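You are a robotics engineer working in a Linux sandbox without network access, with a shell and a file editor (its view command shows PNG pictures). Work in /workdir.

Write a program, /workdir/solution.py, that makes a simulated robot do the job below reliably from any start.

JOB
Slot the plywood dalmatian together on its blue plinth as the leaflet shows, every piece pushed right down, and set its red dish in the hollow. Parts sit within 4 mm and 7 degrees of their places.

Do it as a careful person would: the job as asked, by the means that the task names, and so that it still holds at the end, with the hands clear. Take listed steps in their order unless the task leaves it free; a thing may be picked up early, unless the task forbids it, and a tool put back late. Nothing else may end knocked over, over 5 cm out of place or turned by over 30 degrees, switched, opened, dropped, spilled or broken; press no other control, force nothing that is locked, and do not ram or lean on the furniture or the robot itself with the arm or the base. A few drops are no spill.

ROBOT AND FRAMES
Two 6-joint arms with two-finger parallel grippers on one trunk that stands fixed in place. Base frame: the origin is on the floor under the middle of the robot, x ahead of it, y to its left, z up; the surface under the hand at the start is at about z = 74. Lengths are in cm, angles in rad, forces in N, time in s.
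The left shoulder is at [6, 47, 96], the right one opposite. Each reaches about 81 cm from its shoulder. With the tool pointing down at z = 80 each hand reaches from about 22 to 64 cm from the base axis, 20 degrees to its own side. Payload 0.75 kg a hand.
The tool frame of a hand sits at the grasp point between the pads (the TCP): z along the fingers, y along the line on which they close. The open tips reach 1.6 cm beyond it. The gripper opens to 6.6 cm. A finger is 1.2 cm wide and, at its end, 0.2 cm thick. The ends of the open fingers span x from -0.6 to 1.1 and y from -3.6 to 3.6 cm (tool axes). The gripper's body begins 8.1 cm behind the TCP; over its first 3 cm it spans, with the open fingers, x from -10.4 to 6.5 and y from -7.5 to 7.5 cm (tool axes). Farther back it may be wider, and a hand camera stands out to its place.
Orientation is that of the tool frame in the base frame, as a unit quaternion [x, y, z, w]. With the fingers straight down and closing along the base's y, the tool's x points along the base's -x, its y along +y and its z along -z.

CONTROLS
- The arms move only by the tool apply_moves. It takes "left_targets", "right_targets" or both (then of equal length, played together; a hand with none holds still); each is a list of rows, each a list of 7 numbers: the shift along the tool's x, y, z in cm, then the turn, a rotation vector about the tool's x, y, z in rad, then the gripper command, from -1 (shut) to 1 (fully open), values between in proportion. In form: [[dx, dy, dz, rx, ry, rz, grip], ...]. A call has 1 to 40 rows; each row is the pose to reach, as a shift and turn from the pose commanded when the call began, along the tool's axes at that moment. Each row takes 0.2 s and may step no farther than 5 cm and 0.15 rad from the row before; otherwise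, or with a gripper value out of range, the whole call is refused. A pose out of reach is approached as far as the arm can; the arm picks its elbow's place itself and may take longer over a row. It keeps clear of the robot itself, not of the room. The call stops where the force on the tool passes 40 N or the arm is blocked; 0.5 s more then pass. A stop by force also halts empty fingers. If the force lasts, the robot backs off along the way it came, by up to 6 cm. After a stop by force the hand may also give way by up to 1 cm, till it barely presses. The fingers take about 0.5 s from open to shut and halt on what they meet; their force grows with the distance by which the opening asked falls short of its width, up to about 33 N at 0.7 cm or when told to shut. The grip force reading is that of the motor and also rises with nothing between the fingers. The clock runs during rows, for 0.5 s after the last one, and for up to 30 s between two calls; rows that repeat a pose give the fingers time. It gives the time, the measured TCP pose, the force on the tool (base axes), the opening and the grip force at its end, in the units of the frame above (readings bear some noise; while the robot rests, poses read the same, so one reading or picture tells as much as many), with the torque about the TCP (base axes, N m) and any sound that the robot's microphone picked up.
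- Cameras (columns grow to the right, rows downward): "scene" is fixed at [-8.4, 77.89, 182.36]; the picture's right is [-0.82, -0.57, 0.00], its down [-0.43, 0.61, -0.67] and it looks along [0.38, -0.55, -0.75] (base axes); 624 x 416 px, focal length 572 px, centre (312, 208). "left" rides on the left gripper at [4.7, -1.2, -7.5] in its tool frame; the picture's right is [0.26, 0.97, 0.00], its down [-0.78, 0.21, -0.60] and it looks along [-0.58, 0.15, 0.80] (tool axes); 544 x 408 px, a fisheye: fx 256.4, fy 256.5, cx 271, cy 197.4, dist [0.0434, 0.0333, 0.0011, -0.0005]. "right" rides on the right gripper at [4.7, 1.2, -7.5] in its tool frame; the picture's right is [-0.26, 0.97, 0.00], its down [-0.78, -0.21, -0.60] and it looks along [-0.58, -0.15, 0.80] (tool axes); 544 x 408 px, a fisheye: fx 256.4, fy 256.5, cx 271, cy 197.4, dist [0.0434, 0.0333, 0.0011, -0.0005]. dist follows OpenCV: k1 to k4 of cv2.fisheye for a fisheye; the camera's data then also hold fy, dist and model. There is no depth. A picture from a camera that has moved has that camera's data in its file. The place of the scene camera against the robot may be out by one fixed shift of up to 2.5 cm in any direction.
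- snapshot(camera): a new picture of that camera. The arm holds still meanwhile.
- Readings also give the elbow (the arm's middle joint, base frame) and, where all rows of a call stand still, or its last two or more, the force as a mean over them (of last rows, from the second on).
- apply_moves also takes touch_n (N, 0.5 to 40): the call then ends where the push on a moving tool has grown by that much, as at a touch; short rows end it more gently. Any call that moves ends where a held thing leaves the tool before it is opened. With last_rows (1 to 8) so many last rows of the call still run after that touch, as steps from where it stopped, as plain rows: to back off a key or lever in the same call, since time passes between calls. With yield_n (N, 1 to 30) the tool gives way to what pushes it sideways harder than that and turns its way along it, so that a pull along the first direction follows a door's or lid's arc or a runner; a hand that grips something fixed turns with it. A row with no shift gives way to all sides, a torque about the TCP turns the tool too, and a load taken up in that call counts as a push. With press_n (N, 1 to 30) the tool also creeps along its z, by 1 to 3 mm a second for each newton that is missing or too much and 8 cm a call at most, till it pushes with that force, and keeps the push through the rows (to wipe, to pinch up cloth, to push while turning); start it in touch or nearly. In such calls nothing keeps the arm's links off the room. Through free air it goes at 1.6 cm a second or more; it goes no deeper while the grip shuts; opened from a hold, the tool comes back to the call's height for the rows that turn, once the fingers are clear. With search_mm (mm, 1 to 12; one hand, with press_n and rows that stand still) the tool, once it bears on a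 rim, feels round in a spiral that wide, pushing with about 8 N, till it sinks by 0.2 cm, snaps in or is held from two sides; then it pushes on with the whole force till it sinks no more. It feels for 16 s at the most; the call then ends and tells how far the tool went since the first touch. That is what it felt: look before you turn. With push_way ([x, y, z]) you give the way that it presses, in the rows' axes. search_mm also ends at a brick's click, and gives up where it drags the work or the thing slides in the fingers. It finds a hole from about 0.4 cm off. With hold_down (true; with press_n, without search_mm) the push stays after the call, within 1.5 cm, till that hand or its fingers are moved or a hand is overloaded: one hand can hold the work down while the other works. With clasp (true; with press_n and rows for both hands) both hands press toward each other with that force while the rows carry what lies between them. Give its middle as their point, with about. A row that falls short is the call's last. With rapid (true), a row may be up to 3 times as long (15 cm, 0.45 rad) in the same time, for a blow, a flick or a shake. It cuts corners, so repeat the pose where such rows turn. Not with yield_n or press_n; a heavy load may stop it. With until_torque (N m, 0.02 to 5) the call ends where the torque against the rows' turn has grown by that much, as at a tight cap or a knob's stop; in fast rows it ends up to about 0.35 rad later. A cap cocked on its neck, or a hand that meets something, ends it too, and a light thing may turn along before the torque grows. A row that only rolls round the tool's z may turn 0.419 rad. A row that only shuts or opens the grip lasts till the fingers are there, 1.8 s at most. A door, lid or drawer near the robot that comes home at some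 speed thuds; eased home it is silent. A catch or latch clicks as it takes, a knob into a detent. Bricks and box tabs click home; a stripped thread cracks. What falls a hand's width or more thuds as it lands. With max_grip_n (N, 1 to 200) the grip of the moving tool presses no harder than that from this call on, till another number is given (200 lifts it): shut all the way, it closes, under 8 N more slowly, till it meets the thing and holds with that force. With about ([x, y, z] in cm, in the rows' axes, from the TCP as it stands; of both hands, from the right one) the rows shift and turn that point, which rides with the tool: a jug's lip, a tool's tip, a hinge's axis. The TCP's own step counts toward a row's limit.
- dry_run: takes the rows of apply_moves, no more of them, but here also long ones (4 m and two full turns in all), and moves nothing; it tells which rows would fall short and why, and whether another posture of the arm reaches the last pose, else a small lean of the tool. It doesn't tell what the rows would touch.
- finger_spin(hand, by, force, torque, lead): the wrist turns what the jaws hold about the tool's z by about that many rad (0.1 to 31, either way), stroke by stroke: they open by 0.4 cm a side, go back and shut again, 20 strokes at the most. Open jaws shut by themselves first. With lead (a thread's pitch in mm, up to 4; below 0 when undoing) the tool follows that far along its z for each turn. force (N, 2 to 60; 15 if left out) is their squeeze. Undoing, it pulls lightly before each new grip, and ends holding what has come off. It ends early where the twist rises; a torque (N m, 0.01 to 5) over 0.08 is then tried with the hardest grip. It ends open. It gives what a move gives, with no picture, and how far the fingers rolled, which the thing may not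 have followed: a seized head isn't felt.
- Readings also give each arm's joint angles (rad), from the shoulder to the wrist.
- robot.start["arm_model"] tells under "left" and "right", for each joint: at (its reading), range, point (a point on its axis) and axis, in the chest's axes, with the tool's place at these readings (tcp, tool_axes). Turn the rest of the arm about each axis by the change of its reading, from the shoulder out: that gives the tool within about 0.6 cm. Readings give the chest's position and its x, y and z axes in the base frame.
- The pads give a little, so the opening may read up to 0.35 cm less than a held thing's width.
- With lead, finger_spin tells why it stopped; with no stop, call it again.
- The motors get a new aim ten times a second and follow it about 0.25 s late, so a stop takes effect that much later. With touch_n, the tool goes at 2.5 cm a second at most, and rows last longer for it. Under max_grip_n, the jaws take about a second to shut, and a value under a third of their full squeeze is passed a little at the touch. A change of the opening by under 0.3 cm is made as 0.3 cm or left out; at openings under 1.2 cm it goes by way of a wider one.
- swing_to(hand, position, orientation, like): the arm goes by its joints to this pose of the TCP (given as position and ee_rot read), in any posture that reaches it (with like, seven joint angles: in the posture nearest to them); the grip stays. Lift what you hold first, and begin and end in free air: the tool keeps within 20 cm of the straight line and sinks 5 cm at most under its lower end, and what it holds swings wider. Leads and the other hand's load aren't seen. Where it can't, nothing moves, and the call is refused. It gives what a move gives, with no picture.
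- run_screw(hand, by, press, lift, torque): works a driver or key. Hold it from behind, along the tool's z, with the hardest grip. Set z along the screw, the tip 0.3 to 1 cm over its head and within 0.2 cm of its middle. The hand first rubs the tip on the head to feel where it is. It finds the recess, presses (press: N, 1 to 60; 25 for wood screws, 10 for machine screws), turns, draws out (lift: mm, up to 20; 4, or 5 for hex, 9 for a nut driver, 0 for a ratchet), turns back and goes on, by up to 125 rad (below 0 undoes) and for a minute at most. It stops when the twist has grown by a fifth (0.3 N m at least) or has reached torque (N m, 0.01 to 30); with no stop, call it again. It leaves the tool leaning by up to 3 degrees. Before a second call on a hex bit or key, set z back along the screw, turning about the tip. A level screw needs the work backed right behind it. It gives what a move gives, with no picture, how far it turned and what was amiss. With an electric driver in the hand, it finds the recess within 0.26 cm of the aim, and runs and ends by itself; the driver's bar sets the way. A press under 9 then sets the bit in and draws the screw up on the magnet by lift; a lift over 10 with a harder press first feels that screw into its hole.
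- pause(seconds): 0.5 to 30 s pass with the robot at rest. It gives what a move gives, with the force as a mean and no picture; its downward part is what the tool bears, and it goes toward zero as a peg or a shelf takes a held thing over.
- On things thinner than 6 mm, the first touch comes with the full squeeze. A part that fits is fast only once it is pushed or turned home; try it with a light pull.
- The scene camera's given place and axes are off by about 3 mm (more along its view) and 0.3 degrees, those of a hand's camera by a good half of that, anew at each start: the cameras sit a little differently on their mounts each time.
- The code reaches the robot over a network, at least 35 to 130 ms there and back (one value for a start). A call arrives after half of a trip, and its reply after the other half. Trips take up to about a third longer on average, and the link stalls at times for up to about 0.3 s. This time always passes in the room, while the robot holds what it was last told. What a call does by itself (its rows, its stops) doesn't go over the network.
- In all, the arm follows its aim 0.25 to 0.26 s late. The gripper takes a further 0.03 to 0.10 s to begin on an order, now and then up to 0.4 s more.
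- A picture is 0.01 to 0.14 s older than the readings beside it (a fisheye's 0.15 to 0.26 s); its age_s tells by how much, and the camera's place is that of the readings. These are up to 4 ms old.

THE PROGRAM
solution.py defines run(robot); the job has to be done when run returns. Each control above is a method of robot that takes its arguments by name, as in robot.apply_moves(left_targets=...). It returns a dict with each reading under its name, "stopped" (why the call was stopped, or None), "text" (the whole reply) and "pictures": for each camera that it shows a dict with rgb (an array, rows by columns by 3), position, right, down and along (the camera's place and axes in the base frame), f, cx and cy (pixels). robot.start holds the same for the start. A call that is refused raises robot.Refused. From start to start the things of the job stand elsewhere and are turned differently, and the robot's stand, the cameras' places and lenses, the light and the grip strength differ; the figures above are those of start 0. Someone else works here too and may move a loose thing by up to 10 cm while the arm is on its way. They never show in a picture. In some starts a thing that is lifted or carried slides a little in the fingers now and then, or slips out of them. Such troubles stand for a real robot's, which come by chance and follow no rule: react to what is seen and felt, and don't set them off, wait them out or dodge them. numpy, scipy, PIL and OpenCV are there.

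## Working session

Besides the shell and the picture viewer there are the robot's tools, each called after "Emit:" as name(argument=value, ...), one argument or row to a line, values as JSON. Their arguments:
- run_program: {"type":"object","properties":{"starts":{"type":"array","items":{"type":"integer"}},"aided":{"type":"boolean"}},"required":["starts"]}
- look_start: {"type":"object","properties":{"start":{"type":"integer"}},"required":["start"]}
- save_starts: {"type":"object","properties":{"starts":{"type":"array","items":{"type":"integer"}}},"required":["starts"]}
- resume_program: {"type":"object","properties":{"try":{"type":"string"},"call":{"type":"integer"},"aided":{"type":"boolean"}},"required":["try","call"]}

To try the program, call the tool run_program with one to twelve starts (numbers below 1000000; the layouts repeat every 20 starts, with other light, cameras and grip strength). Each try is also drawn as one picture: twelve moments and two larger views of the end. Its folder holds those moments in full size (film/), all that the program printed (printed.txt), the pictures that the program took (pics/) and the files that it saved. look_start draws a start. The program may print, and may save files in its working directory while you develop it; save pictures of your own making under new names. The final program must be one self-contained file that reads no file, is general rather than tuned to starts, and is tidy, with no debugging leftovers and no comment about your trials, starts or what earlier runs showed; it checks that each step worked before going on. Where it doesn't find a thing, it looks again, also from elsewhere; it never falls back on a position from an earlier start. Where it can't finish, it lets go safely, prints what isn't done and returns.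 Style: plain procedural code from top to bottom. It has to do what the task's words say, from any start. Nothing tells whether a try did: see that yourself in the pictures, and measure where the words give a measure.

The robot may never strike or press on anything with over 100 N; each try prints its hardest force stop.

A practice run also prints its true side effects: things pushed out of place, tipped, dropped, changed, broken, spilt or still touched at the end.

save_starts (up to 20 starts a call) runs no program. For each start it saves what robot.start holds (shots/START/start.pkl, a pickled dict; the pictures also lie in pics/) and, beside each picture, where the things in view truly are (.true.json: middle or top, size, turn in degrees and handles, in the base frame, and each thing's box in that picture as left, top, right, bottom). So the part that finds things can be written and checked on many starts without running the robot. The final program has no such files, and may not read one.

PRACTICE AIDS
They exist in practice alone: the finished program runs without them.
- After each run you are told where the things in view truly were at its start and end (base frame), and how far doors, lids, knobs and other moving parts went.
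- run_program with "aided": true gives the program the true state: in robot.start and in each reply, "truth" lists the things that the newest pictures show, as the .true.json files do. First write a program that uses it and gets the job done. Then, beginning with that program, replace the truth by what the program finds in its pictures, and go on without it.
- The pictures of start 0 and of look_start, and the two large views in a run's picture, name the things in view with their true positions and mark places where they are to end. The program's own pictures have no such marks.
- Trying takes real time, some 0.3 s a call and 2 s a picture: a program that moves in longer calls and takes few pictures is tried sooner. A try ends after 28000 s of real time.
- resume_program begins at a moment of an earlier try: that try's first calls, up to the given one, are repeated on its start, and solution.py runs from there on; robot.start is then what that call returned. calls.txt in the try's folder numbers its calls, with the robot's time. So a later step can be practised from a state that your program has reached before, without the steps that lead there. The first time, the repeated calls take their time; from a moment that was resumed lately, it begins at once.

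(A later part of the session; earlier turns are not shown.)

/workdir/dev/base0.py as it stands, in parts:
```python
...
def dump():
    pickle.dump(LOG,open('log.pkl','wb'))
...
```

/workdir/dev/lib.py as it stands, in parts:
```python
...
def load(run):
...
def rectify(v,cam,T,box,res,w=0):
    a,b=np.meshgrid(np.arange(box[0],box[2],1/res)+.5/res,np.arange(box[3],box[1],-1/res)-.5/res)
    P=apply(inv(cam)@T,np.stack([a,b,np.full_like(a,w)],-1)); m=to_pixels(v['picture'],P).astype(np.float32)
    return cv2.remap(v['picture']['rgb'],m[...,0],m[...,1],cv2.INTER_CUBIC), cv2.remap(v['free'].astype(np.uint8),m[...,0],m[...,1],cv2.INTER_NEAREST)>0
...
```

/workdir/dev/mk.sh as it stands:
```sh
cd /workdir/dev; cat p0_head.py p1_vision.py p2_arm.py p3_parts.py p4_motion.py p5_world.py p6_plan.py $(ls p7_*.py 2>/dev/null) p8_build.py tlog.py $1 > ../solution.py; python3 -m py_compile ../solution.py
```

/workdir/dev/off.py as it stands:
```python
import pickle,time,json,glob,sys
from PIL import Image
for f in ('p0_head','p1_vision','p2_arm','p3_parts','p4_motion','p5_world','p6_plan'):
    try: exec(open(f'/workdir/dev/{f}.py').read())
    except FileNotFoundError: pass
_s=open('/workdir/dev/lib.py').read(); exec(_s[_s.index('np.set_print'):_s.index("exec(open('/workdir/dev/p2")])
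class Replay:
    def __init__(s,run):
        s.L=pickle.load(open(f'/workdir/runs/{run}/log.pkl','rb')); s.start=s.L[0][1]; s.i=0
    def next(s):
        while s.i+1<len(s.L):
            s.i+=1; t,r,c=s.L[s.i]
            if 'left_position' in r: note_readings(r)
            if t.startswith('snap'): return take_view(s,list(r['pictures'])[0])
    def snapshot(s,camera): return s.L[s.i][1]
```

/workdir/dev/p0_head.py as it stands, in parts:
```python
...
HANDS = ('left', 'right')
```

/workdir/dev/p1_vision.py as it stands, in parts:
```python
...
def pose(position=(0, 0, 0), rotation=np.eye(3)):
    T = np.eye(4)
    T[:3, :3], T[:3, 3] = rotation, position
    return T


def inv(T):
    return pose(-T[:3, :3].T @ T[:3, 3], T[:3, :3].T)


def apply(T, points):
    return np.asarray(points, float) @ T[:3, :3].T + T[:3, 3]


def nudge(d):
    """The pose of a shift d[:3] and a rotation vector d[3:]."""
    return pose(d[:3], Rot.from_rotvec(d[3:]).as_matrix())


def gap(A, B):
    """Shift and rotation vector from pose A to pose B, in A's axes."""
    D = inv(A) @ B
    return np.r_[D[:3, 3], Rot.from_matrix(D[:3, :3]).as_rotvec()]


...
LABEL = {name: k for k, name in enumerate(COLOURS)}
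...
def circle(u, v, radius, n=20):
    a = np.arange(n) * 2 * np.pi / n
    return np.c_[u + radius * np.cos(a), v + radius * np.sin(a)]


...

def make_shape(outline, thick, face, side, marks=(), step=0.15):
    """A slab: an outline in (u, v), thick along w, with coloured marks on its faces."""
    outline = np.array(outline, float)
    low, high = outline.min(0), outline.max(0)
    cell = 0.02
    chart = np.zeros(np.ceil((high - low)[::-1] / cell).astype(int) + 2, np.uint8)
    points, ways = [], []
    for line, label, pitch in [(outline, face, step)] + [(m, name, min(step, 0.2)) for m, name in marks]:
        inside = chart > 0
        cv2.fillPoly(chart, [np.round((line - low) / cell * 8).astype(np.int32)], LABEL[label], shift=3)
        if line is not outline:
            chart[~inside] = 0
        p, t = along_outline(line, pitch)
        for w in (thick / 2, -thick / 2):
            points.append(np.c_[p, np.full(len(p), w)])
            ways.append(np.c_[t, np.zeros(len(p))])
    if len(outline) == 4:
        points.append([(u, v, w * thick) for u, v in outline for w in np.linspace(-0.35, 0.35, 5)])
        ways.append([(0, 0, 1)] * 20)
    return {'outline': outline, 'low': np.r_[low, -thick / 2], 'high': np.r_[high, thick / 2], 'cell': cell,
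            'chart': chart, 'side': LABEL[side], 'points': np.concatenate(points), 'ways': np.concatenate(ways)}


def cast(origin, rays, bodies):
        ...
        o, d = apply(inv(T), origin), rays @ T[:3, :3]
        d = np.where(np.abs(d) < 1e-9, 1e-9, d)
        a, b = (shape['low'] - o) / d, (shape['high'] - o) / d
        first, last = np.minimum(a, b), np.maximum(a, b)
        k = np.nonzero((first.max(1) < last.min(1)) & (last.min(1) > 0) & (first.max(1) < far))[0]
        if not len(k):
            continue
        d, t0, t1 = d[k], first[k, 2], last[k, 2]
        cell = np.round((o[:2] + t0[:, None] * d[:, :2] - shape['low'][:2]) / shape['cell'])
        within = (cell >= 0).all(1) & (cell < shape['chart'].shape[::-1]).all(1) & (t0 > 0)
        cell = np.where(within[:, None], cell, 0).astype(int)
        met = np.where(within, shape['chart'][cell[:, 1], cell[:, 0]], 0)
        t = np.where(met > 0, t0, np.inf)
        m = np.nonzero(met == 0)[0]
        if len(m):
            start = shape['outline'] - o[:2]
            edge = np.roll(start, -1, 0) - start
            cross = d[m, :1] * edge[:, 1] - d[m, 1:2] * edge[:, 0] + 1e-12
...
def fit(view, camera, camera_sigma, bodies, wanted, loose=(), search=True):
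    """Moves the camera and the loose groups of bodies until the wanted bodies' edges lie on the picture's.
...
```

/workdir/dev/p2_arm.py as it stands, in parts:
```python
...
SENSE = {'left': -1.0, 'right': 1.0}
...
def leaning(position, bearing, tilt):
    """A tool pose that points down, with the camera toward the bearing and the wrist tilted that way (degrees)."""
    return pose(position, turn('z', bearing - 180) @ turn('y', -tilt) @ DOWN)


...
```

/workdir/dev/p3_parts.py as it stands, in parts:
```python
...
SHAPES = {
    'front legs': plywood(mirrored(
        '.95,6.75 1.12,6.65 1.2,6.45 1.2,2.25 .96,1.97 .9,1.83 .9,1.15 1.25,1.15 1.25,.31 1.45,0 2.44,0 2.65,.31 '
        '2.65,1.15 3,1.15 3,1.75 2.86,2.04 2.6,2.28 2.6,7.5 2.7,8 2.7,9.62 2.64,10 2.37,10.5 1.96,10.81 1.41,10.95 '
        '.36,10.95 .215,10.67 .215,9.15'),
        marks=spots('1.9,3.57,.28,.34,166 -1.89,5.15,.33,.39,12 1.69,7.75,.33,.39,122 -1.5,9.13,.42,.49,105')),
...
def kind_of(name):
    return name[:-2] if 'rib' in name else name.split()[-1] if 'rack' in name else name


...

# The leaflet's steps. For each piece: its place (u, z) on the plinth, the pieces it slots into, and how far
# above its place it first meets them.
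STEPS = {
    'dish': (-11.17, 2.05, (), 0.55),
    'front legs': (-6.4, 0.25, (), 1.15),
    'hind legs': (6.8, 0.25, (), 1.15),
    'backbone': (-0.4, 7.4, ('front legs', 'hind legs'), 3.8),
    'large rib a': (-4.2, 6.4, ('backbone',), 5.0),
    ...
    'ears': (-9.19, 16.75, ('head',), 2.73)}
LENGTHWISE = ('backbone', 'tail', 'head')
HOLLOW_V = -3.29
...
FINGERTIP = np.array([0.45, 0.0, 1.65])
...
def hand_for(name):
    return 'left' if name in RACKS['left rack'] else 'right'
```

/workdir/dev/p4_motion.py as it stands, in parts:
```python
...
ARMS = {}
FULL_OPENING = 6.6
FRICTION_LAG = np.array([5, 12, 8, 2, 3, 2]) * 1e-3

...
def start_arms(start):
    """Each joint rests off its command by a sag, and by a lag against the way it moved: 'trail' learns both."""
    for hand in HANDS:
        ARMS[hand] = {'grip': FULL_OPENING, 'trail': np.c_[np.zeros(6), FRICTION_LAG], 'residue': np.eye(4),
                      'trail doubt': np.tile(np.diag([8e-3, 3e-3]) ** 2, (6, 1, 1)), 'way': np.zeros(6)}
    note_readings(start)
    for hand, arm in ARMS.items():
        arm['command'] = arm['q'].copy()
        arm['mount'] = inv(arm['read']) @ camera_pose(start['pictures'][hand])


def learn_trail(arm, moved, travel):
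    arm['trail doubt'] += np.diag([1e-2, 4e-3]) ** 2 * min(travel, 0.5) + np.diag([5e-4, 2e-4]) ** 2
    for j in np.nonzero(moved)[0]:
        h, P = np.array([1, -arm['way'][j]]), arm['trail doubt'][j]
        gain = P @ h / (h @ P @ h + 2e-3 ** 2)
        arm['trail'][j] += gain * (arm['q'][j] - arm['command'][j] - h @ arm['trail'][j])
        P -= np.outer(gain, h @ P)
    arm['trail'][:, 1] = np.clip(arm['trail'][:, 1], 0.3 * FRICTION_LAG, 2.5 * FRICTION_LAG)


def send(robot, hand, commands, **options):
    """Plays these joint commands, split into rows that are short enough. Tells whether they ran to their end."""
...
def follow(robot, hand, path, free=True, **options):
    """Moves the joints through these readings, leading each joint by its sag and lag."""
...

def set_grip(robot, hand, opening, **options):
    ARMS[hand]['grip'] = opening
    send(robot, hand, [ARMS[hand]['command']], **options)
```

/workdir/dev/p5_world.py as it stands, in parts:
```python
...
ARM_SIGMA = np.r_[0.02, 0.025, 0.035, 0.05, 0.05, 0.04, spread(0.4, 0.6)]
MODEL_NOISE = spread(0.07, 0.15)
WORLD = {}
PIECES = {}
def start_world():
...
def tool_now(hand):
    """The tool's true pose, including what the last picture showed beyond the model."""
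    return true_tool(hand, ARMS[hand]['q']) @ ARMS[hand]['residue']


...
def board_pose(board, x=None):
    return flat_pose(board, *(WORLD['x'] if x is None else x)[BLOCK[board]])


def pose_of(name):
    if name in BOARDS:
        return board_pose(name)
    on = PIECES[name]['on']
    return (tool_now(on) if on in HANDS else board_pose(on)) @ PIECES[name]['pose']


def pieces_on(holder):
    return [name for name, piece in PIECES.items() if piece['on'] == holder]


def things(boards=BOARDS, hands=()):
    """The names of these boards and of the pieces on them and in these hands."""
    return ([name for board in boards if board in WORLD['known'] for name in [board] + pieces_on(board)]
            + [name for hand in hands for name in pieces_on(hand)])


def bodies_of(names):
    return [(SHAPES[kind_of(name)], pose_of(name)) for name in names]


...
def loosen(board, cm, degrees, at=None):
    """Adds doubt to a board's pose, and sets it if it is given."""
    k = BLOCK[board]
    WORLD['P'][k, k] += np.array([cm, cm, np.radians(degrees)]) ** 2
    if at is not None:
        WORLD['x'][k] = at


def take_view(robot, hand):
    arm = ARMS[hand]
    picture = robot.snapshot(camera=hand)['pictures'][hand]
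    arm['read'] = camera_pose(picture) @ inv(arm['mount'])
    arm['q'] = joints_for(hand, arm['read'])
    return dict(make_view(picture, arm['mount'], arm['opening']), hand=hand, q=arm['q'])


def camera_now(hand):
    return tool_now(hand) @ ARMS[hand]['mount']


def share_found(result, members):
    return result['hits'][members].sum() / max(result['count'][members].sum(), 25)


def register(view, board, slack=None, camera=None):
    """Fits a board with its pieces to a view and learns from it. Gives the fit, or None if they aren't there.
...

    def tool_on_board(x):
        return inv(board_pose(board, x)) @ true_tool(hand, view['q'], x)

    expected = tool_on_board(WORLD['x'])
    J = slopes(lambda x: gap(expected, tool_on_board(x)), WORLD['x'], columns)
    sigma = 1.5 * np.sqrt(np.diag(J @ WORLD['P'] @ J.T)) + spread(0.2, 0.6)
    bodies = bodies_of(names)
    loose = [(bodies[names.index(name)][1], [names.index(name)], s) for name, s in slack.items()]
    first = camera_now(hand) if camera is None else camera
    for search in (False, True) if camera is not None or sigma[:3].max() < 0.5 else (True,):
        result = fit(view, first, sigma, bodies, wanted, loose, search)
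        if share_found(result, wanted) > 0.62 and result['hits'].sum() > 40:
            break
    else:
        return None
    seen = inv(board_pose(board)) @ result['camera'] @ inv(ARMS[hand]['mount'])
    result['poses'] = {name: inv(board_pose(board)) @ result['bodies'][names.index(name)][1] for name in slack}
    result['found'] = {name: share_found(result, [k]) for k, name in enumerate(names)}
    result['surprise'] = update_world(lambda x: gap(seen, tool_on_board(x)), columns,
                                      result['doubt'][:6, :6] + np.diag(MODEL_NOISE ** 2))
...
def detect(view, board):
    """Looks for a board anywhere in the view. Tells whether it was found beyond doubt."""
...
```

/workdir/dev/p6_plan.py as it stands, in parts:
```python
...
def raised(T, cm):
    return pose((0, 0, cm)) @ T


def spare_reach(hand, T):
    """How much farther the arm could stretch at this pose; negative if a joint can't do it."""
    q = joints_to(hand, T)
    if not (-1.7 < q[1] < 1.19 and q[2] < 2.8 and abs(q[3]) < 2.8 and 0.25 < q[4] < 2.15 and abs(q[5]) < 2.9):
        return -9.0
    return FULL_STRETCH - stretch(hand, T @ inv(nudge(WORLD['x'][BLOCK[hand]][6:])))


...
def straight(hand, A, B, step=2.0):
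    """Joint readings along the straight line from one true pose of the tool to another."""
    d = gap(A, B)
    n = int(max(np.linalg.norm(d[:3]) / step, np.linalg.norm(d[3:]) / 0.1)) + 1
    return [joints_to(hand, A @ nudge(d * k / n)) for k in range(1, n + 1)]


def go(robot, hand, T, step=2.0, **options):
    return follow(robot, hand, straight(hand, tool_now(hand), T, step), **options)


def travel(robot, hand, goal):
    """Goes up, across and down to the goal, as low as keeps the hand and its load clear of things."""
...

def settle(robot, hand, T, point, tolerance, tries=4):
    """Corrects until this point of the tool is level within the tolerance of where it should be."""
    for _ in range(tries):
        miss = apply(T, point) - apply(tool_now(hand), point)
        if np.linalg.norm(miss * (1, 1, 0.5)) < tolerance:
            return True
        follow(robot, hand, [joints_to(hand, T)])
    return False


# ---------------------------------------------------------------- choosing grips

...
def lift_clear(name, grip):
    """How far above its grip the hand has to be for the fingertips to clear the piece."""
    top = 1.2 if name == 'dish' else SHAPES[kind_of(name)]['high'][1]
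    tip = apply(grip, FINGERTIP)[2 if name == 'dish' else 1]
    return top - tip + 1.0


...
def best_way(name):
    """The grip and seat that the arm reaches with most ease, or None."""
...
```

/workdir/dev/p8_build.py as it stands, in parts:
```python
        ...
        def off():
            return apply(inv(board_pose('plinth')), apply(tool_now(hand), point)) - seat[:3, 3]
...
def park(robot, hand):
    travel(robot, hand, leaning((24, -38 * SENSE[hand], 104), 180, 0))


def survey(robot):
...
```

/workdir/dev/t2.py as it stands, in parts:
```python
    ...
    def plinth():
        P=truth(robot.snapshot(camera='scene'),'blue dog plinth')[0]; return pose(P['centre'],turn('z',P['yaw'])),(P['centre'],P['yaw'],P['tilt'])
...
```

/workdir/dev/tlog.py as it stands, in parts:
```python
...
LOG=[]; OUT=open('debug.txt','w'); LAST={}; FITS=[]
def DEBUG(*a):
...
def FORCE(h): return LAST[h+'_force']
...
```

View /tmp/x.png

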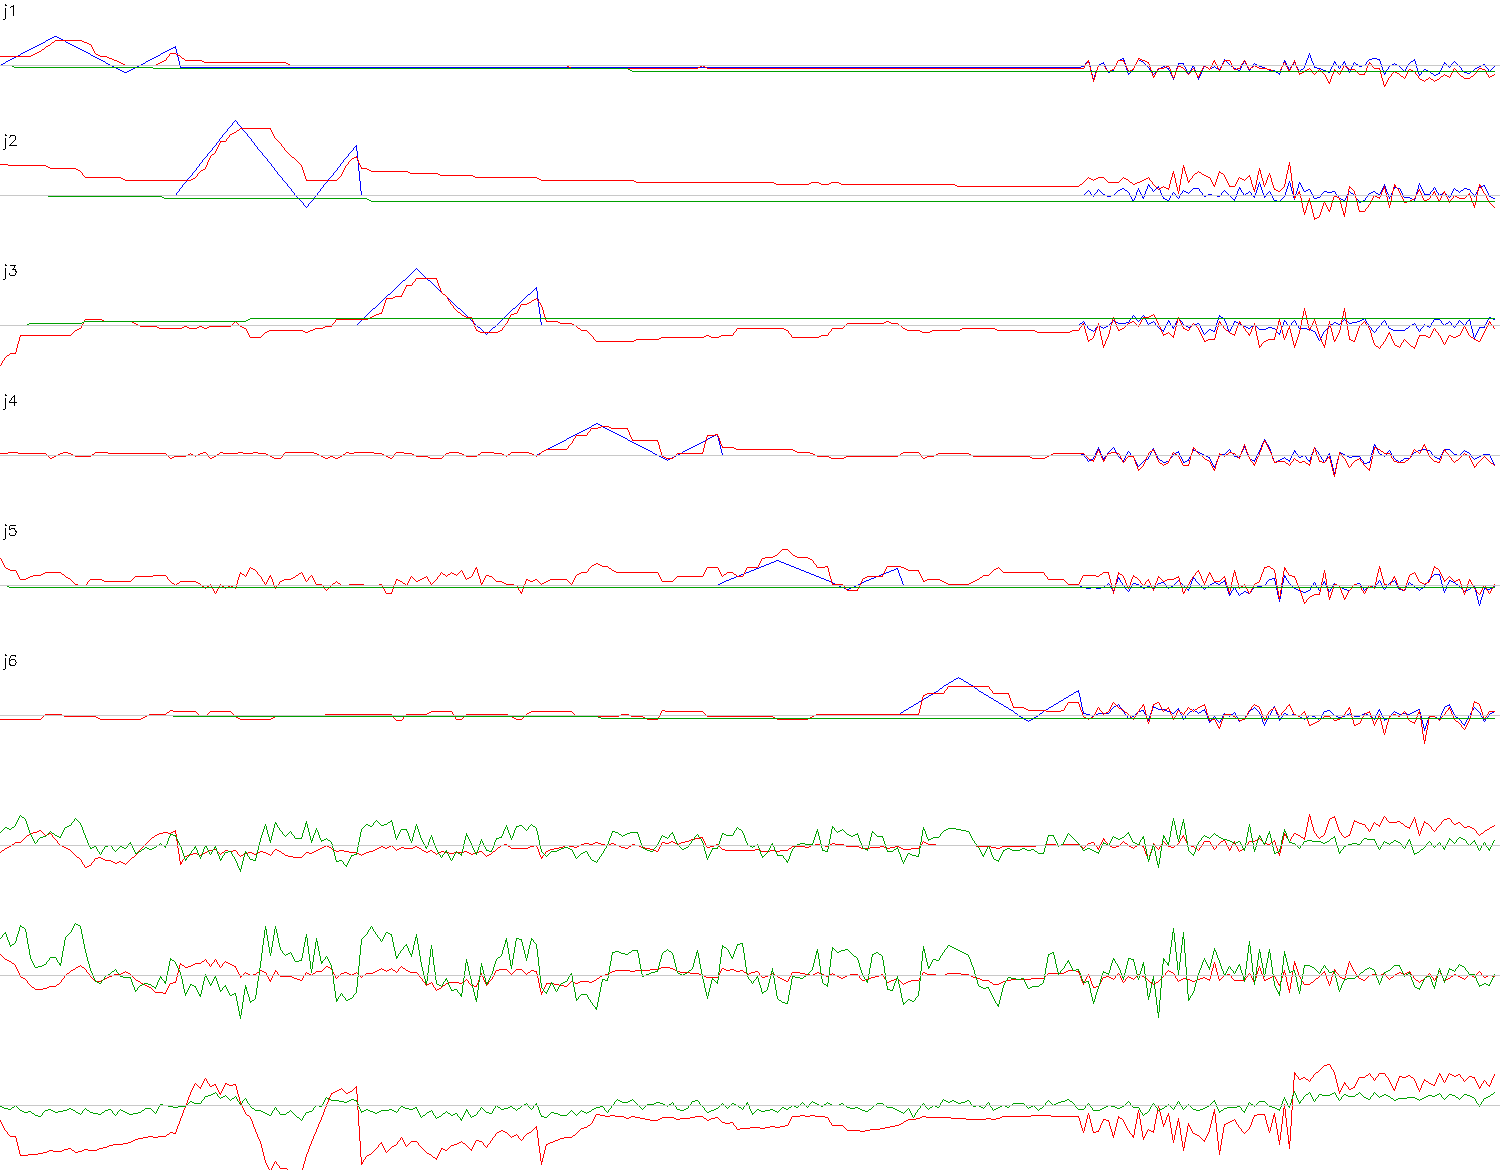

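```bash
cd /workdir; cat > dev/t6.py <<'E'

def main(robot):
    start_arms(robot.start); start_world(); survey(robot)
    V=[]
    for hand in HANDS:
        rack=hand+' rack'
        for u in (-7,0,7):
            for v in (9,2,-5):
                B=board_pose(rack); p=apply(B,(u,v,0)); p[2]=88 if v<9 else 90
                best=max((spare_reach(hand,leaning(p,b,t))-abs(b)/20-abs(t)/5,b,t) for b in (-60,-40,-20,0,20,40,60) for t in (0,-10,-20))
                T=leaning(p,best[1],best[2])
                if spare_reach(hand,T)<0: continue
                travel(robot,hand,T); view=take_view(robot,hand); r=register(view,rack)
                DEBUG('back',view,r,best)
                if r: V.append((view['picture'],view['free'],r['camera'],{n:pose_of(n) for n in pieces_on(rack)}))
        park(robot,hand)
    pickle.dump(V,open('V.pkl','wb'))
E
sh dev/mk.sh t6.py
```

```text
(no output)
```

Emit:
run_program(
  starts=[3],
  aided=true,
)

```text
start 3: the program ran to its end; ended at 146 s after 62 calls; force stops 0; side effects: none; picture: runs/012_start3/film.png
truly, at the start (base frame, cm): blue dog plinth middle [41.6, 0.6, 75.4], turned 2.0 degrees; hind legs middle [46.8, 38.7, 80.7], turned -90.0 degrees; front legs middle [46.8, 30.5, 80.7], turned -90.0 degrees; rump middle [46.8, 23.3, 77.9], turned -90.0 degrees; large rib middle [39.3, 38.7, 78.2], turned -90.0 degrees; small rib middle [39.3, 30.7, 77.4], turned -90.0 degrees; large rib middle [39.3, 23.5, 78.2], turned -90.0 degrees; black ears middle [31.8, 38.7, 77.3], turned -90.0 degrees; large rib middle [31.8, 30.5, 78.2], turned -90.0 degrees; small rib middle [31.8, 23.3, 77.4], turned -90.0 degrees; backbone middle [47.2, -29.6, 78.4], turned -94.0 degrees; dog head middle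 [40.2, -22.9, 78.5], turned -94.0 degrees; dog tail middle [39.6, -31.2, 78.5], turned -94.0 degrees; red collar middle [39.1, -37.5, 77.7], turned -94.0 degrees; plywood bone middle [32.8, -22.3, 76.7], turned -94.0 degrees; toy dog dish middle [32.8, -33.5, 76.4], turned -94.0 degrees
truly, at the end (base frame, cm): blue dog plinth middle [41.6, 0.6, 75.4], turned 2.0 degrees; hind legs middle [46.8, 38.7, 80.7], turned -90.0 degrees; front legs middle [46.8, 30.5, 80.7], turned -90.0 degrees; rump middle [46.8, 23.3, 77.9], turned -90.0 degrees; large rib middle [39.3, 38.7, 78.2], turned -90.0 degrees; small rib middle [39.3, 30.7, 77.4], turned -90.0 degrees; large rib middle [39.3, 23.5, 78.2], turned -90.0 degrees; black ears middle [31.8, 38.7, 77.3], turned -90.0 degrees; large rib middle [31.8, 30.5, 78.2], turned -90.0 degrees; small rib middle [31.8, 23.3, 77.4], turned -90.0 degrees; backbone middle [47.2, -29.6, 78.4], turned -94.0 degrees; dog tail middle [39.6, -31.2, 78.5], turned -94.0 degrees; red collar middle [39.1, -37.5, 77.7], turned -94.0 degrees; plywood bone middle [32.8, -22.3, 76.7], turned -94.0 degrees; toy dog dish middle [32.8, -33.5, 76.4], turned -94.0 degrees; rib holder middle [38.5, 31.5, 75.2], turned -90.0 degrees
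```

```bash
cd /workdir; cat runs/012_start3/debug.txt | cut -c1-150; cat > dev/faces.py <<'E'
exec(open('/workdir/dev/off.py').read())
V=pickle.load(open(sys.argv[1],'rb')); ims=[]
for name in STEPS:
    if name in('dish','bone','ears'): continue
    sh=SHAPES[kind_of(name)]; best=None
    for pic,free,cam,poses in V:
        if name not in poses: continue
        T=poses[name]; c=apply(inv(T),cam[:3,3])
        if c[2]>-1: continue
        box=(sh['low'][0]-.3,-.2,sh['high'][0]+.3,sh['high'][1]+.3)
        im,ok=rectify({'picture':pic,'free':free},cam,T,box,45,-0.2)
        s=ok.mean()**4*abs(c[2])/np.linalg.norm(c-(0,3,0))**2
        if best is None or s>best[0]: best=(s,im,box)
    if best is None: print('no',name); continue
    s,im,box=best; im=np.clip(im*1.5,0,255).astype(np.uint8)
    P=(sh['points'][sh['points'][:,2]>0][:,:2]-(box[0],box[3]))*(45,-45)
    for x,y in P.astype(int): cv2.circle(im,(x,y),1,(0,255,0),-1)
    ims.append(im)
M=np.zeros((1060,1500,3),np.uint8); x=y=hh=0
for im in sorted(ims,key=lambda i:-i.shape[0]):
    if x+im.shape[1]>1500: x=0;y+=hh;hh=0
    M[y:y+im.shape[0],x:x+im.shape[1]]=im[:1060-y]; x+=im.shape[1]; hh=max(hh,im.shape[0])
Image.fromarray(M).save('/tmp/x.png')
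E
python3 dev/faces.py runs/012_start3/V.pkl
```

```text
back #23 [725/1138 s5 d[0.01 0.04 0.03 0.14 0.08 0.09]] (np.float64(19.10282158120026), 0, -20)
back #25 [1120/1403 s3 d[0.01 0.01 0.02 0.07 0.08 0.04]] (np.float64(26.006647974483748), 0, -20)
back #27 [956/1070 s3 d[0.02 0.03 0.02 0.11 0.11 0.04]] (np.float64(32.002265186881715), 0, -20)
back #29 [752/1181 s0 d[0.01 0.03 0.02 0.1  0.07 0.07]] (np.float64(16.770924316479245), 0, -20)
back #31 [1084/1382 s1 d[0.01 0.01 0.02 0.07 0.08 0.04]] (np.float64(23.334552499360534), 0, -20)
back #33 [800/973 s2 d[0.02 0.04 0.02 0.13 0.11 0.04]] (np.float64(28.77383325985177), 0, -20)
back #35 [689/1073 s1 d[0.02 0.04 0.03 0.14 0.09 0.08]] (np.float64(13.562876288440037), 0, -20)
back #37 [1127/1446 s1 d[0.01 0.02 0.02 0.1  0.07 0.05]] (np.float64(19.61945990731688), -20, -20)
back #39 [682/816 s1 d[0.03 0.03 0.03 0.11 0.16 0.05]] (np.float64(24.66659268483636), -20, -20)
back #44 [712/911 s17 d[0.02 0.04 0.04 0.13 0.1  0.11]] (np.float64(12.430440823441053), 20, -20)
back #46 [919/1060 s6 d[0.01 0.02 0.02 0.1  0.09 0.04]] (np.float64(17.93582065875458), 20, -20)
back #48 [700/847 s7 d[0.02 0.03 0.03 0.1  0.13 0.05]] (np.float64(22.493941454016763), 20, -20)
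back #50 [792/972 s5 d[0.02 0.04 0.03 0.12 0.1  0.09]] (np.float64(16.00088544312763), 0, -20)
back #52 [965/1109 s4 d[0.02 0.02 0.02 0.1  0.09 0.04]] (np.float64(22.183485984173757), 0, -20)
back #54 [623/781 s1 d[0.02 0.03 0.02 0.1  0.12 0.05]] (np.float64(27.291980270374452), 20, -20)
back #56 [753/964 s5 d[0.02 0.04 0.04 0.13 0.1  0.09]] (np.float64(18.941238233559226), 0, -20)
back #58 [913/1051 s4 d[0.02 0.03 0.02 0.11 0.1  0.05]] (np.float64(25.67886710751233), 0, -20)
back #60 [845/945 s2 d[0.02 0.03 0.02 0.12 0.1  0.05]] (np.float64(31.318052850741424), 0, -20)Traceback (most recent call last):
  File "/workdir/dev/faces.py", line 22, in <module>
    M[y:y+im.shape[0],x:x+im.shape[1]]=im[:1060-y]; x+=im.shape[1]; hh=max(hh,im.shape[0])
    ~^^^^^^^^^^^^^^^^^^^^^^^^^^^^^^^^^
ValueError: could not broadcast input array from shape (161,216,3) into shape (0,216,3)
```

View /tmp/x.png

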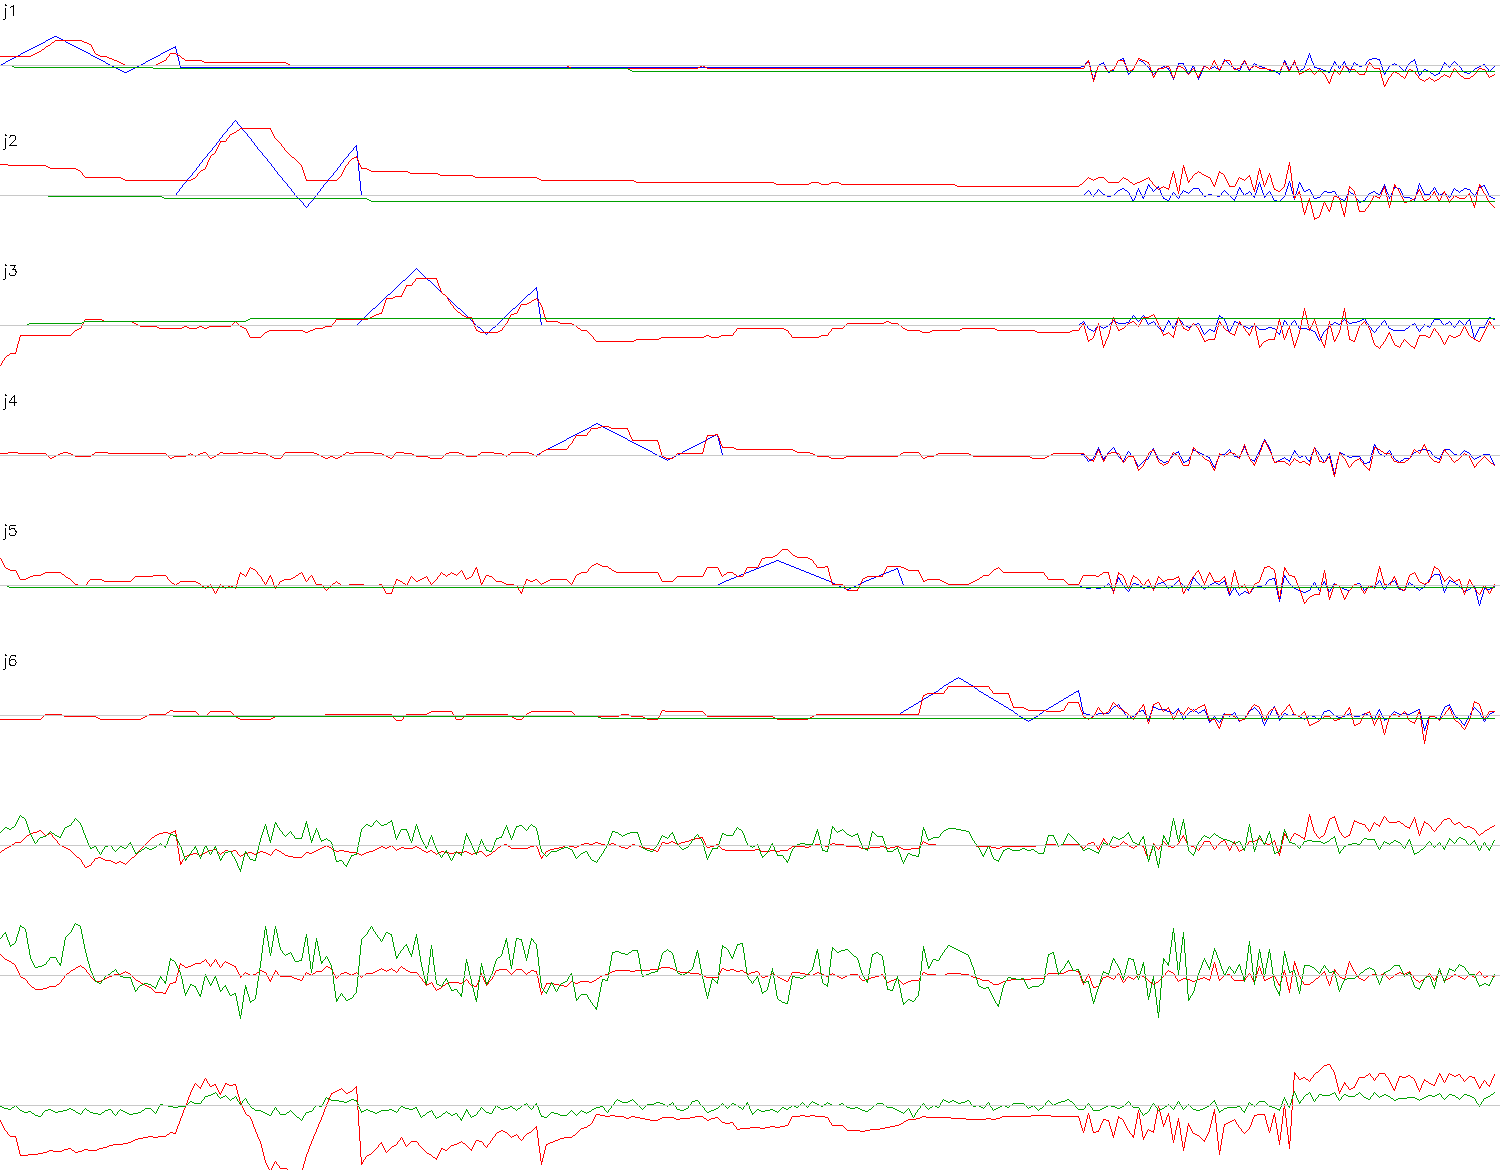

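```bash
cd /workdir; sed -i 's/box,45,/box,36,/; s/(45,-45)/(36,-36)/; s/(1060,1500,3)/(900,1500,3)/; s/im\[:1060-y\]/im[:900-y]/' dev/faces.py; python3 dev/faces.py runs/012_start3/V.pkl
```

```text
(no output)
```

View /tmp/x.png

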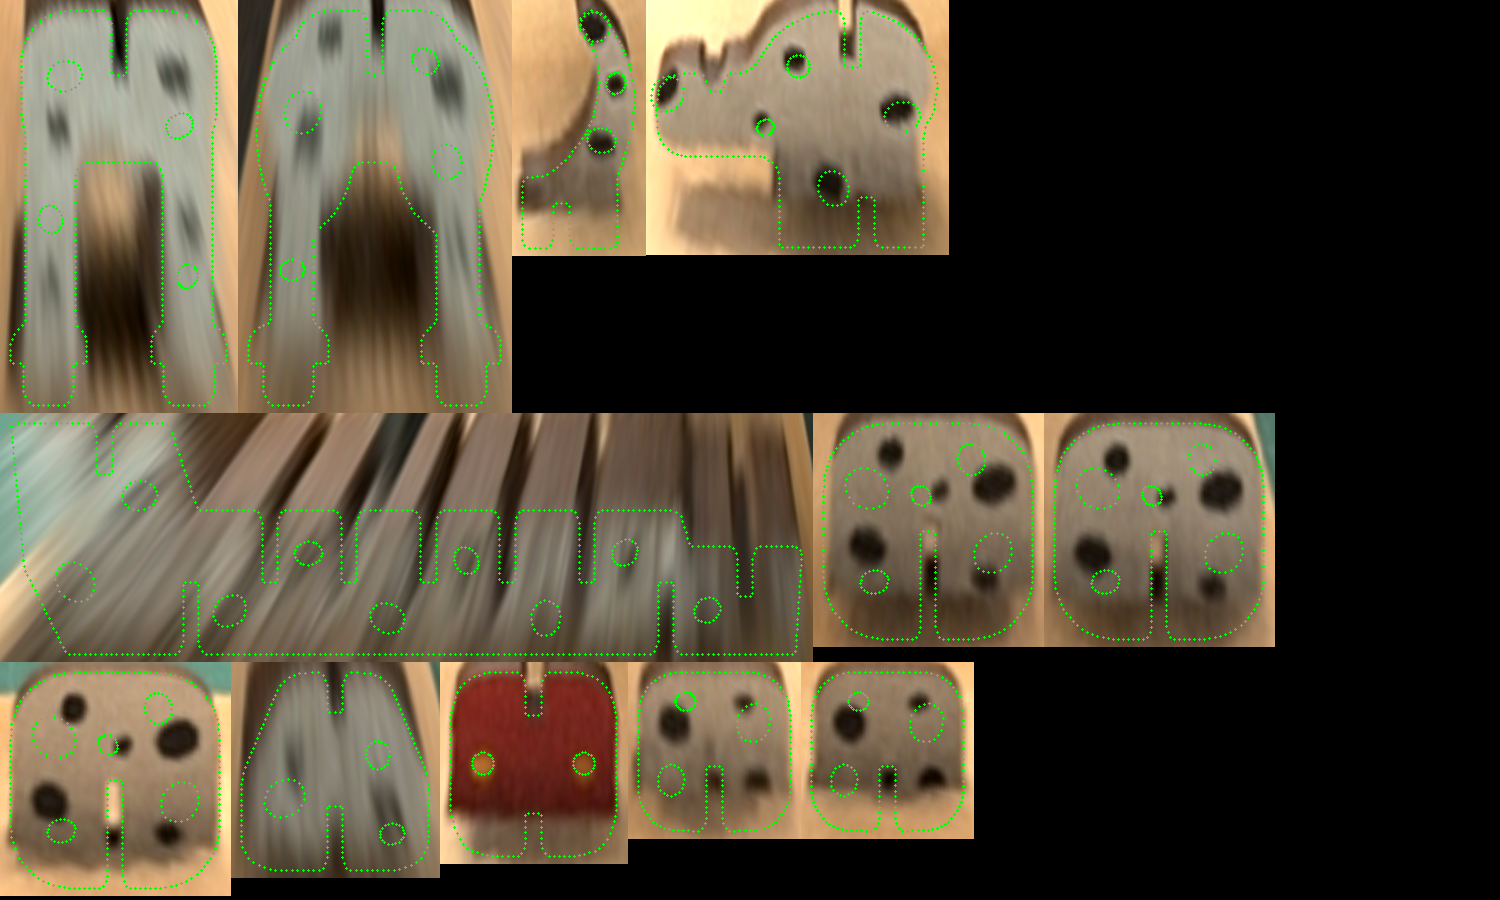

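```bash
cd /workdir/dev; python3 - <<'E'
import re
def sub(f,a,b):
    s=open(f).read(); assert s.count(a)==1,(f,a,s.count(a)); open(f,'w').write(s.replace(a,b))
sub('p1_vision.py','''def make_shape(outline, thick, face, side, marks=(), step=0.15):
    """A slab: an outline in (u, v), thick along w, with coloured marks on its faces."""
    outline = np.array(outline, float)
    low, high = outline.min(0), outline.max(0)
''','''def make_shape(outline, thick, face, side, marks=(), step=0.15):
    """A slab: an outline in (u, v), thick along w, with coloured marks. A symmetric one looks alike from behind."""
    outline = np.array(outline, float)
    low, high = outline.min(0), outline.max(0)
    flip = -1 if np.allclose(np.sort(outline[:, 0]), np.sort(-outline[:, 0])) else 1
''')
sub('p1_vision.py','''        for w in (thick / 2, -thick / 2):
            points.append(np.c_[p, np.full(len(p), w)])
            ways.append(np.c_[t, np.zeros(len(p))])
''','''        for w, sense in ((thick / 2, 1), (-thick / 2, flip)):
            points.append(np.c_[p * (sense, 1), np.full(len(p), w)])
            ways.append(np.c_[t * (sense, 1), np.zeros(len(p))])
''')
sub('p1_vision.py',"""            'chart': chart, 'side': LABEL[side], 'points': np.concatenate(points), 'ways': np.concatenate(ways)}""",
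"""            'chart': chart, 'flip': flip, 'side': LABEL[side], 'points': np.concatenate(points),
            'ways': np.concatenate(ways)}""")
sub('p1_vision.py',"""        cell = np.round((o[:2] + t0[:, None] * d[:, :2] - shape['low'][:2]) / shape['cell'])
""","""        on_face = (o[:2] + t0[:, None] * d[:, :2]) * (shape['flip'] if o[2] < 0 else 1, 1)
        cell = np.round((on_face - shape['low'][:2]) / shape['cell'])
""")
s=open('p3_parts.py').read()
a=s.index("# The leaflet's steps."); b=s.index("LENGTHWISE =")
s=s[:a]+'''# The leaflet's steps. For each piece: its place (u, z) on the plinth and the pieces that it slots into.
STEPS = {
    'dish': (-11.17, 2.05, ()),
    'front legs': (-6.4, 0.25, ()),
    'hind legs': (6.8, 0.25, ()),
    'backbone': (-0.4, 7.4, ('front legs', 'hind legs')),
    'large rib a': (-4.2, 6.4, ('backbone',)),
    'large rib b': (-2.0, 6.4, ('backbone',)),
    'large rib c': (0.2, 6.4, ('backbone',)),
    'small rib a': (2.4, 7.6, ('backbone',)),
    'small rib b': (4.6, 7.6, ('backbone',)),
    'collar': (-8.8, 11.2, ('backbone',)),
    'rump': (9.0, 7.2, ('backbone',)),
    'tail': (9.47, 10.35, ('rump',)),
    'head': (-10.72, 13.7, ('collar',)),
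    'bone': (-12.99, 16.64, ('head',)),
    'ears': (-9.19, 16.75, ('head',))}

# For each kind of piece: the points (u, v) that have to meet their slots, and the heights above its place at
# which it can catch on a rim: first where the two slots' mouths meet, then where a mouth meets a slot's floor.
JOINTS = {
    'dish': ([(0, 0)], [0.55]), 'front legs': ([(-1.95, 0), (1.95, 0)], [1.15]),
    'hind legs': ([(-2.4, 0), (2.4, 0)], [1.15]), 'backbone': ([(-6, 2), (7.2, 2)], [3.8, 2.0]),
    'large rib': ([(0, 3)], [5.0, 3.0, 2.0]), 'small rib': ([(0, 1.8)], [3.8, 2.0]),
    'collar': ([(0, 1.2)], [2.6, 1.4]), 'rump': ([(0, 1.8)], [3.2, 1.8]), 'tail': ([(-0.47, 1.25)], [2.35, 1.25]),
    'head': ([(1.92, 1.4)], [2.6, 1.4]), 'bone': ([(0, 1.4)], [1.15, 0.65]), 'ears': ([(0, 1.95)], [2.73, 1.58])}
'''+s[b:]
open('p3_parts.py','w').write(s)
E
grep -n "STEPS\[name\]\[3\]" *.py
```

```text
p6_plan.py:169:        reach = min(way['reach'], spare_reach(hand, T), spare_reach(hand, raised(T, STEPS[name][3] + 1.2)))
p8_build.py:64:    hand, entry = hand_for(name), STEPS[name][3]
```

```bash
cd /workdir/dev; python3 - <<'E'
def sub(f,a,b):
    s=open(f).read(); assert s.count(a)==1,(f,a,s.count(a)); open(f,'w').write(s.replace(a,b))
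sub('p6_plan.py',"raised(T, STEPS[name][3] + 1.2)","raised(T, JOINTS[kind_of(name)][1][0] + 1.2)")
sub('p4_motion.py',"FRICTION_LAG = np.array([5, 12, 8, 2, 3, 2]) * 1e-3","FRICTION_LAG = np.array([5, 12, 5, 3, 3, 5]) * 1e-3\nJOINT_NOISE = np.array([2, 2.5, 5, 3, 4, 3]) * 1e-3")
sub('p4_motion.py',"""    arm['trail doubt'] += np.diag([1e-2, 4e-3]) ** 2 * min(travel, 0.5) + np.diag([5e-4, 2e-4]) ** 2""",
"""    arm['trail doubt'] += np.diag([1.2e-2, 2e-3]) ** 2 * min(travel, 0.5) + np.diag([8e-4, 2e-4]) ** 2""")
sub('p4_motion.py',"(h @ P @ h + 2e-3 ** 2)","(h @ P @ h + JOINT_NOISE[j] ** 2)")
sub('p4_motion.py',"0.3 * FRICTION_LAG, 2.5 * FRICTION_LAG","0.6 * FRICTION_LAG, 1.7 * FRICTION_LAG")
sub('p4_motion.py',"np.diag([8e-3, 3e-3]) ** 2, (6","np.diag([8e-3, 2e-3]) ** 2, (6")
sub('p4_motion.py','''def set_grip(''','''def relax(robot, hand):
    """Takes the push off whatever the hand bears on."""
    arm = ARMS[hand]
    sag, lag = arm['trail'].T
    send(robot, hand, [np.clip(arm['command'], arm['q'] - sag - 0.5 * lag, arm['q'] - sag + 0.5 * lag)] * 2)


def set_grip(''')
s=open('p6_plan.py').read()
a=s.index("def settle("); b=s.index("# ---------------------------------------------------------------- choosing grips")
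s=s[:a]+'''def settle(robot, hand, T, points, tolerance, tries=4):
    """Corrects until these points of the tool are within the tolerance of where they are with the tool at T."""
    for attempt in range(tries):
        now = tool_now(hand)
        miss = apply(T, points) - apply(now, points)
        if np.abs(miss * (1, 1, 0.45)).max() < tolerance * (1 + attempt / tries):
            return
        pivot = pose(np.mean(points, 0))
        d = gap(now @ pivot, T @ pivot)
        d[3:] *= np.clip(1 - 0.15 * tolerance / np.ptp(points, axis=0).max(initial=2) / np.linalg.norm(d[3:]), 0, 1)
        follow(robot, hand, straight(hand, now, now @ pivot @ nudge(d) @ inv(pivot)))


'''+s[b:]
open('p6_plan.py','w').write(s)
sub('p5_world.py',"""    loose = [(bodies[names.index(name)][1], [names.index(name)], s) for name, s in slack.items()]
""","""    loose = [(bodies[names.index(name)][1], [names.index(name)], s) for name, s in slack.items()]
    body = [names.index(name) for name in pieces_on(board) if STEPS[name][2]]
    if board == 'plinth' and body:
        loose.insert(0, (board_pose(board) @ pose((0, 0, 9)), body, BODY_SWAY))
""")
sub('p5_world.py',"MODEL_NOISE =","BODY_SWAY = np.r_[0.15, 0.04, 0.02, np.radians([0.3, 0.1, 0.2])]\nMODEL_NOISE =")
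E
cat > p8_build.py <<'E'


# ---------------------------------------------------------------- building

SLOT_PLAY = np.r_[0.1, 0.05, 0.05, np.radians([1.0, 0.5, 0.7])]
SEAT_PLAY = np.r_[0.06, 0.05, 0.06, np.radians([1.0, 0.7, 0.7])]
AIMS = np.array([(0, 0), (0, 0), (0, 0), (1, 1), (-1, -1), (1, -1), (-1, 1), (0, 0), (2, 0), (-2, 0), (0, 2), (0, -2)]) * 0.11


def see_held(view, name):
    """Fits the held piece to the view and keeps its pose in the hand. Tells whether it was found."""
    hand = view['hand']
    names = things(hands=[hand])
    k, tool, best = names.index(name), tool_now(hand), (0.5, None)
    for slip in (1, 3, 8):
        sigma = np.r_[0.1 * slip, 0.1, 0.1 * slip, np.radians([2 if name == 'dish' else 0.5, 1.5 * slip, 0.5])]
        result = fit(view, camera_now(hand), np.zeros(6), bodies_of(names), [k],
                     [(tool @ pose((0.4, 0, 0.8)), [k], sigma)], search=slip > 1)
        best = max(best, (share_found(result, [k]) - 0.01 * slip, result), key=lambda item: item[0])
        if best[0] > 0.72:
            break
    DEBUG('  held', view, best[1] or result, slip, best[0], best[1] and gap(PIECES[name]['pose'], inv(tool) @ best[1]['bodies'][k][1]))
    if best[1] is not None:
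        PIECES[name]['pose'] = inv(tool) @ best[1]['bodies'][k][1]
    return best[1] is not None


def pick(robot, name, grip):
    hand, rack = hand_for(name), PIECES[name]['on']
    ARMS[hand]['grip'] = FULL_OPENING if name == 'dish' else 2.4
    travel(robot, hand, raised(pose_of(name) @ grip, lift_clear(name, grip)))
    view = take_view(robot, hand)
    result = register(view, rack, {name: SLOT_PLAY})
    DEBUG('rack', view, result)
    if result is None:
        return False
    PIECES[name]['pose'] = result['poses'][name]
    T = pose_of(name) @ grip
    go(robot, hand, T, 1.0)
    settle(robot, hand, T, [FINGERTIP], 0.15)
    DEBUG('at grip', gap(T, tool_now(hand)))
    set_grip(robot, hand, 0, max_grip_n=15 if name == 'dish' else 200)
    PIECES[name] = {'on': hand, 'pose': inv(tool_now(hand)) @ pose_of(name)}
    if name != 'dish':
        PIECES[name]['pose'][1, 3] = 0
    loosen(rack, 0.2, 0.6)
    go(robot, hand, raised(tool_now(hand), 2.5), 0.6, free=False)
    DEBUG('opening', ARMS[hand]['opening'])
    see_held(take_view(robot, hand), name)
    return ARMS[hand]['opening'] > 0.15


def joint_points(name):
    return np.array([(u, v, 0) for u, v in JOINTS[kind_of(name)][0]])


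def tool_for(name, goal, height=0.0):
    """The tool's pose that has the held piece this high above the goal, a pose on the plinth."""
    return raised(board_pose('plinth') @ goal @ inv(PIECES[name]['pose']), height)


def off_goal(name, goal):
    """How far each of the piece's joints is from the goal, in the plinth's axes."""
    return apply(inv(board_pose('plinth')) @ pose_of(name), joint_points(name)) - apply(goal, joint_points(name))


def aim(robot, name, seat):
    """Looks at the held piece and at those it slots into. Gives its seat as they now stand, or None."""
    hand, receivers = hand_for(name), STEPS[name][2]
    view = take_view(robot, hand)
    see_held(view, name)
    result = register(view, 'plinth', {other: SEAT_PLAY for other in receivers})
    if result is None:
        DEBUG('  dog None', view)
        return None
    shifts = [apply(result['poses'][other] @ inv(PIECES[other]['pose']), point) - point
              for other, point in zip(receivers, apply(seat, joint_points(name)))]
    DEBUG('  dog', view, result, np.array(shifts).ravel()[:, None].T, off_goal(name, seat).ravel()[:, None].T)
    return pose(np.mean(shifts, 0) * (1, 1, 0)) @ seat if shifts else seat


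def lower(robot, name, goal, top, bottom):
    """Lowers the held piece step by step. Gives the height at which it caught on something, or None."""
    hand = hand_for(name)
    for height in np.linspace(top, bottom, int(np.ceil((top - bottom) / 0.85)) + 1)[1:]:
        for extra in (0, 0.35):
            go(robot, hand, tool_for(name, goal, height - extra), 0.2, free=False)
            if name == 'backbone':
                see_held(take_view(robot, hand), name)
            reached = off_goal(name, goal)[:, 2].max()
            DEBUG('down', height - extra, off_goal(name, goal).ravel()[:, None].T, FORCE(hand))
            if not 0.25 < reached - height < 0.55:
                break
        if reached - height > 0.25:
            return reached
    return None


def insert(robot, name, seat):
    """Feeds the held piece into its slot, past one rim after the other. Tells whether it went in."""
    hand, rims = hand_for(name), JOINTS[kind_of(name)][1]
    travel(robot, hand, tool_for(name, seat, rims[0] + 1.2))
    goal = aim(robot, name, seat)
    height, misses = rims[0] + 0.35, 0
    if goal is None:
        return False
    go(robot, hand, tool_for(name, goal, height), 0.3)
    while height > 0:
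        goal = aim(robot, name, seat)
        if goal is None or misses == len(AIMS):
            return False
        goal = pose(np.r_[AIMS[misses], 0]) @ goal
        settle(robot, hand, tool_for(name, goal, height), apply(PIECES[name]['pose'], joint_points(name)), 0.08, 6)
        DEBUG('settled', height, off_goal(name, goal).ravel()[:, None].T, len(LOG))
        below = max([rim + 0.3 for rim in rims if rim + 0.7 < height] + [0])
        caught = lower(robot, name, goal, height, below)
        if caught is None or caught < max(rims[-1] - 0.65, 0.3):
            height = below if caught is None else 0
        else:
            DEBUG('MISS', caught)
            misses, height = misses + 1, caught + 0.35
            go(robot, hand, tool_for(name, goal, height + 0.1), 0.3, free=False)
    for depth in (0.4, 0.8):
        go(robot, hand, tool_for(name, goal, -depth), 0.2, free=False)
        DEBUG('press', off_goal(name, goal).ravel()[:, None].T, FORCE(hand))
    relax(robot, hand)
    DEBUG('relaxed', off_goal(name, goal).ravel()[:, None].T, FORCE(hand))
    return True


def release(robot, name, seat):
    hand = hand_for(name)
    grip = inv(PIECES[name]['pose'])
    set_grip(robot, hand, 5.8 if name == 'dish' else 1.3)
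    PIECES[name] = {'on': 'plinth', 'pose': seat}
    go(robot, hand, raised(tool_now(hand), lift_clear(name, grip) + 1), 0.7, free=False)
    view = take_view(robot, hand)
    result = register(view, 'plinth', {name: np.r_[0.1, 0.4, 0.1, np.radians([1.5, 1, 3])]})
    DEBUG('placed', view, result, result and gap(seat, result['poses'][name]))


def park(robot, hand):
    travel(robot, hand, leaning((24, -38 * SENSE[hand], 104), 180, 0))


def survey(robot):
    WORLD['back'] = 90
    for hand in HANDS:
        park(robot, hand)
    for hand in HANDS:
        side = -SENSE[hand]
        for (x, y, z), swing, tilt in [((38, 32, 104), 0, -10), ((30, 14, 103), -30, 10), ((36, 4, 100), -50, 15),
                                       ((40, 14, 102), 10, -5)]:
            travel(robot, hand, leaning((x, side * y, z), 180 + side * swing, tilt))
            view = take_view(robot, hand)
            for board in (hand + ' rack', 'plinth'):
                register(view, board) if board in WORLD['known'] else detect(view, board)
        park(robot, hand)
E
cat > t4.py <<'E'

def main(robot):
    start_arms(robot.start); start_world(); survey(robot)
    last=None
    for name in STEPS:
        way=best_way(name); hand=hand_for(name)
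        DEBUG('=====',name,way and (way['tilt'],round(float(way['spare']),1),way['grip'][:3,3]),LAST['clock'])
        if way is None: continue
        if last and last!=hand: park(robot,last)
        last=hand
        if not (pick(robot,name,way['grip']) and insert(robot,name,way['seat'])): break
        release(robot,name,way['seat'])
    park(robot,last)
E
sh mk.sh t4.py
```

```text
(no output)
```

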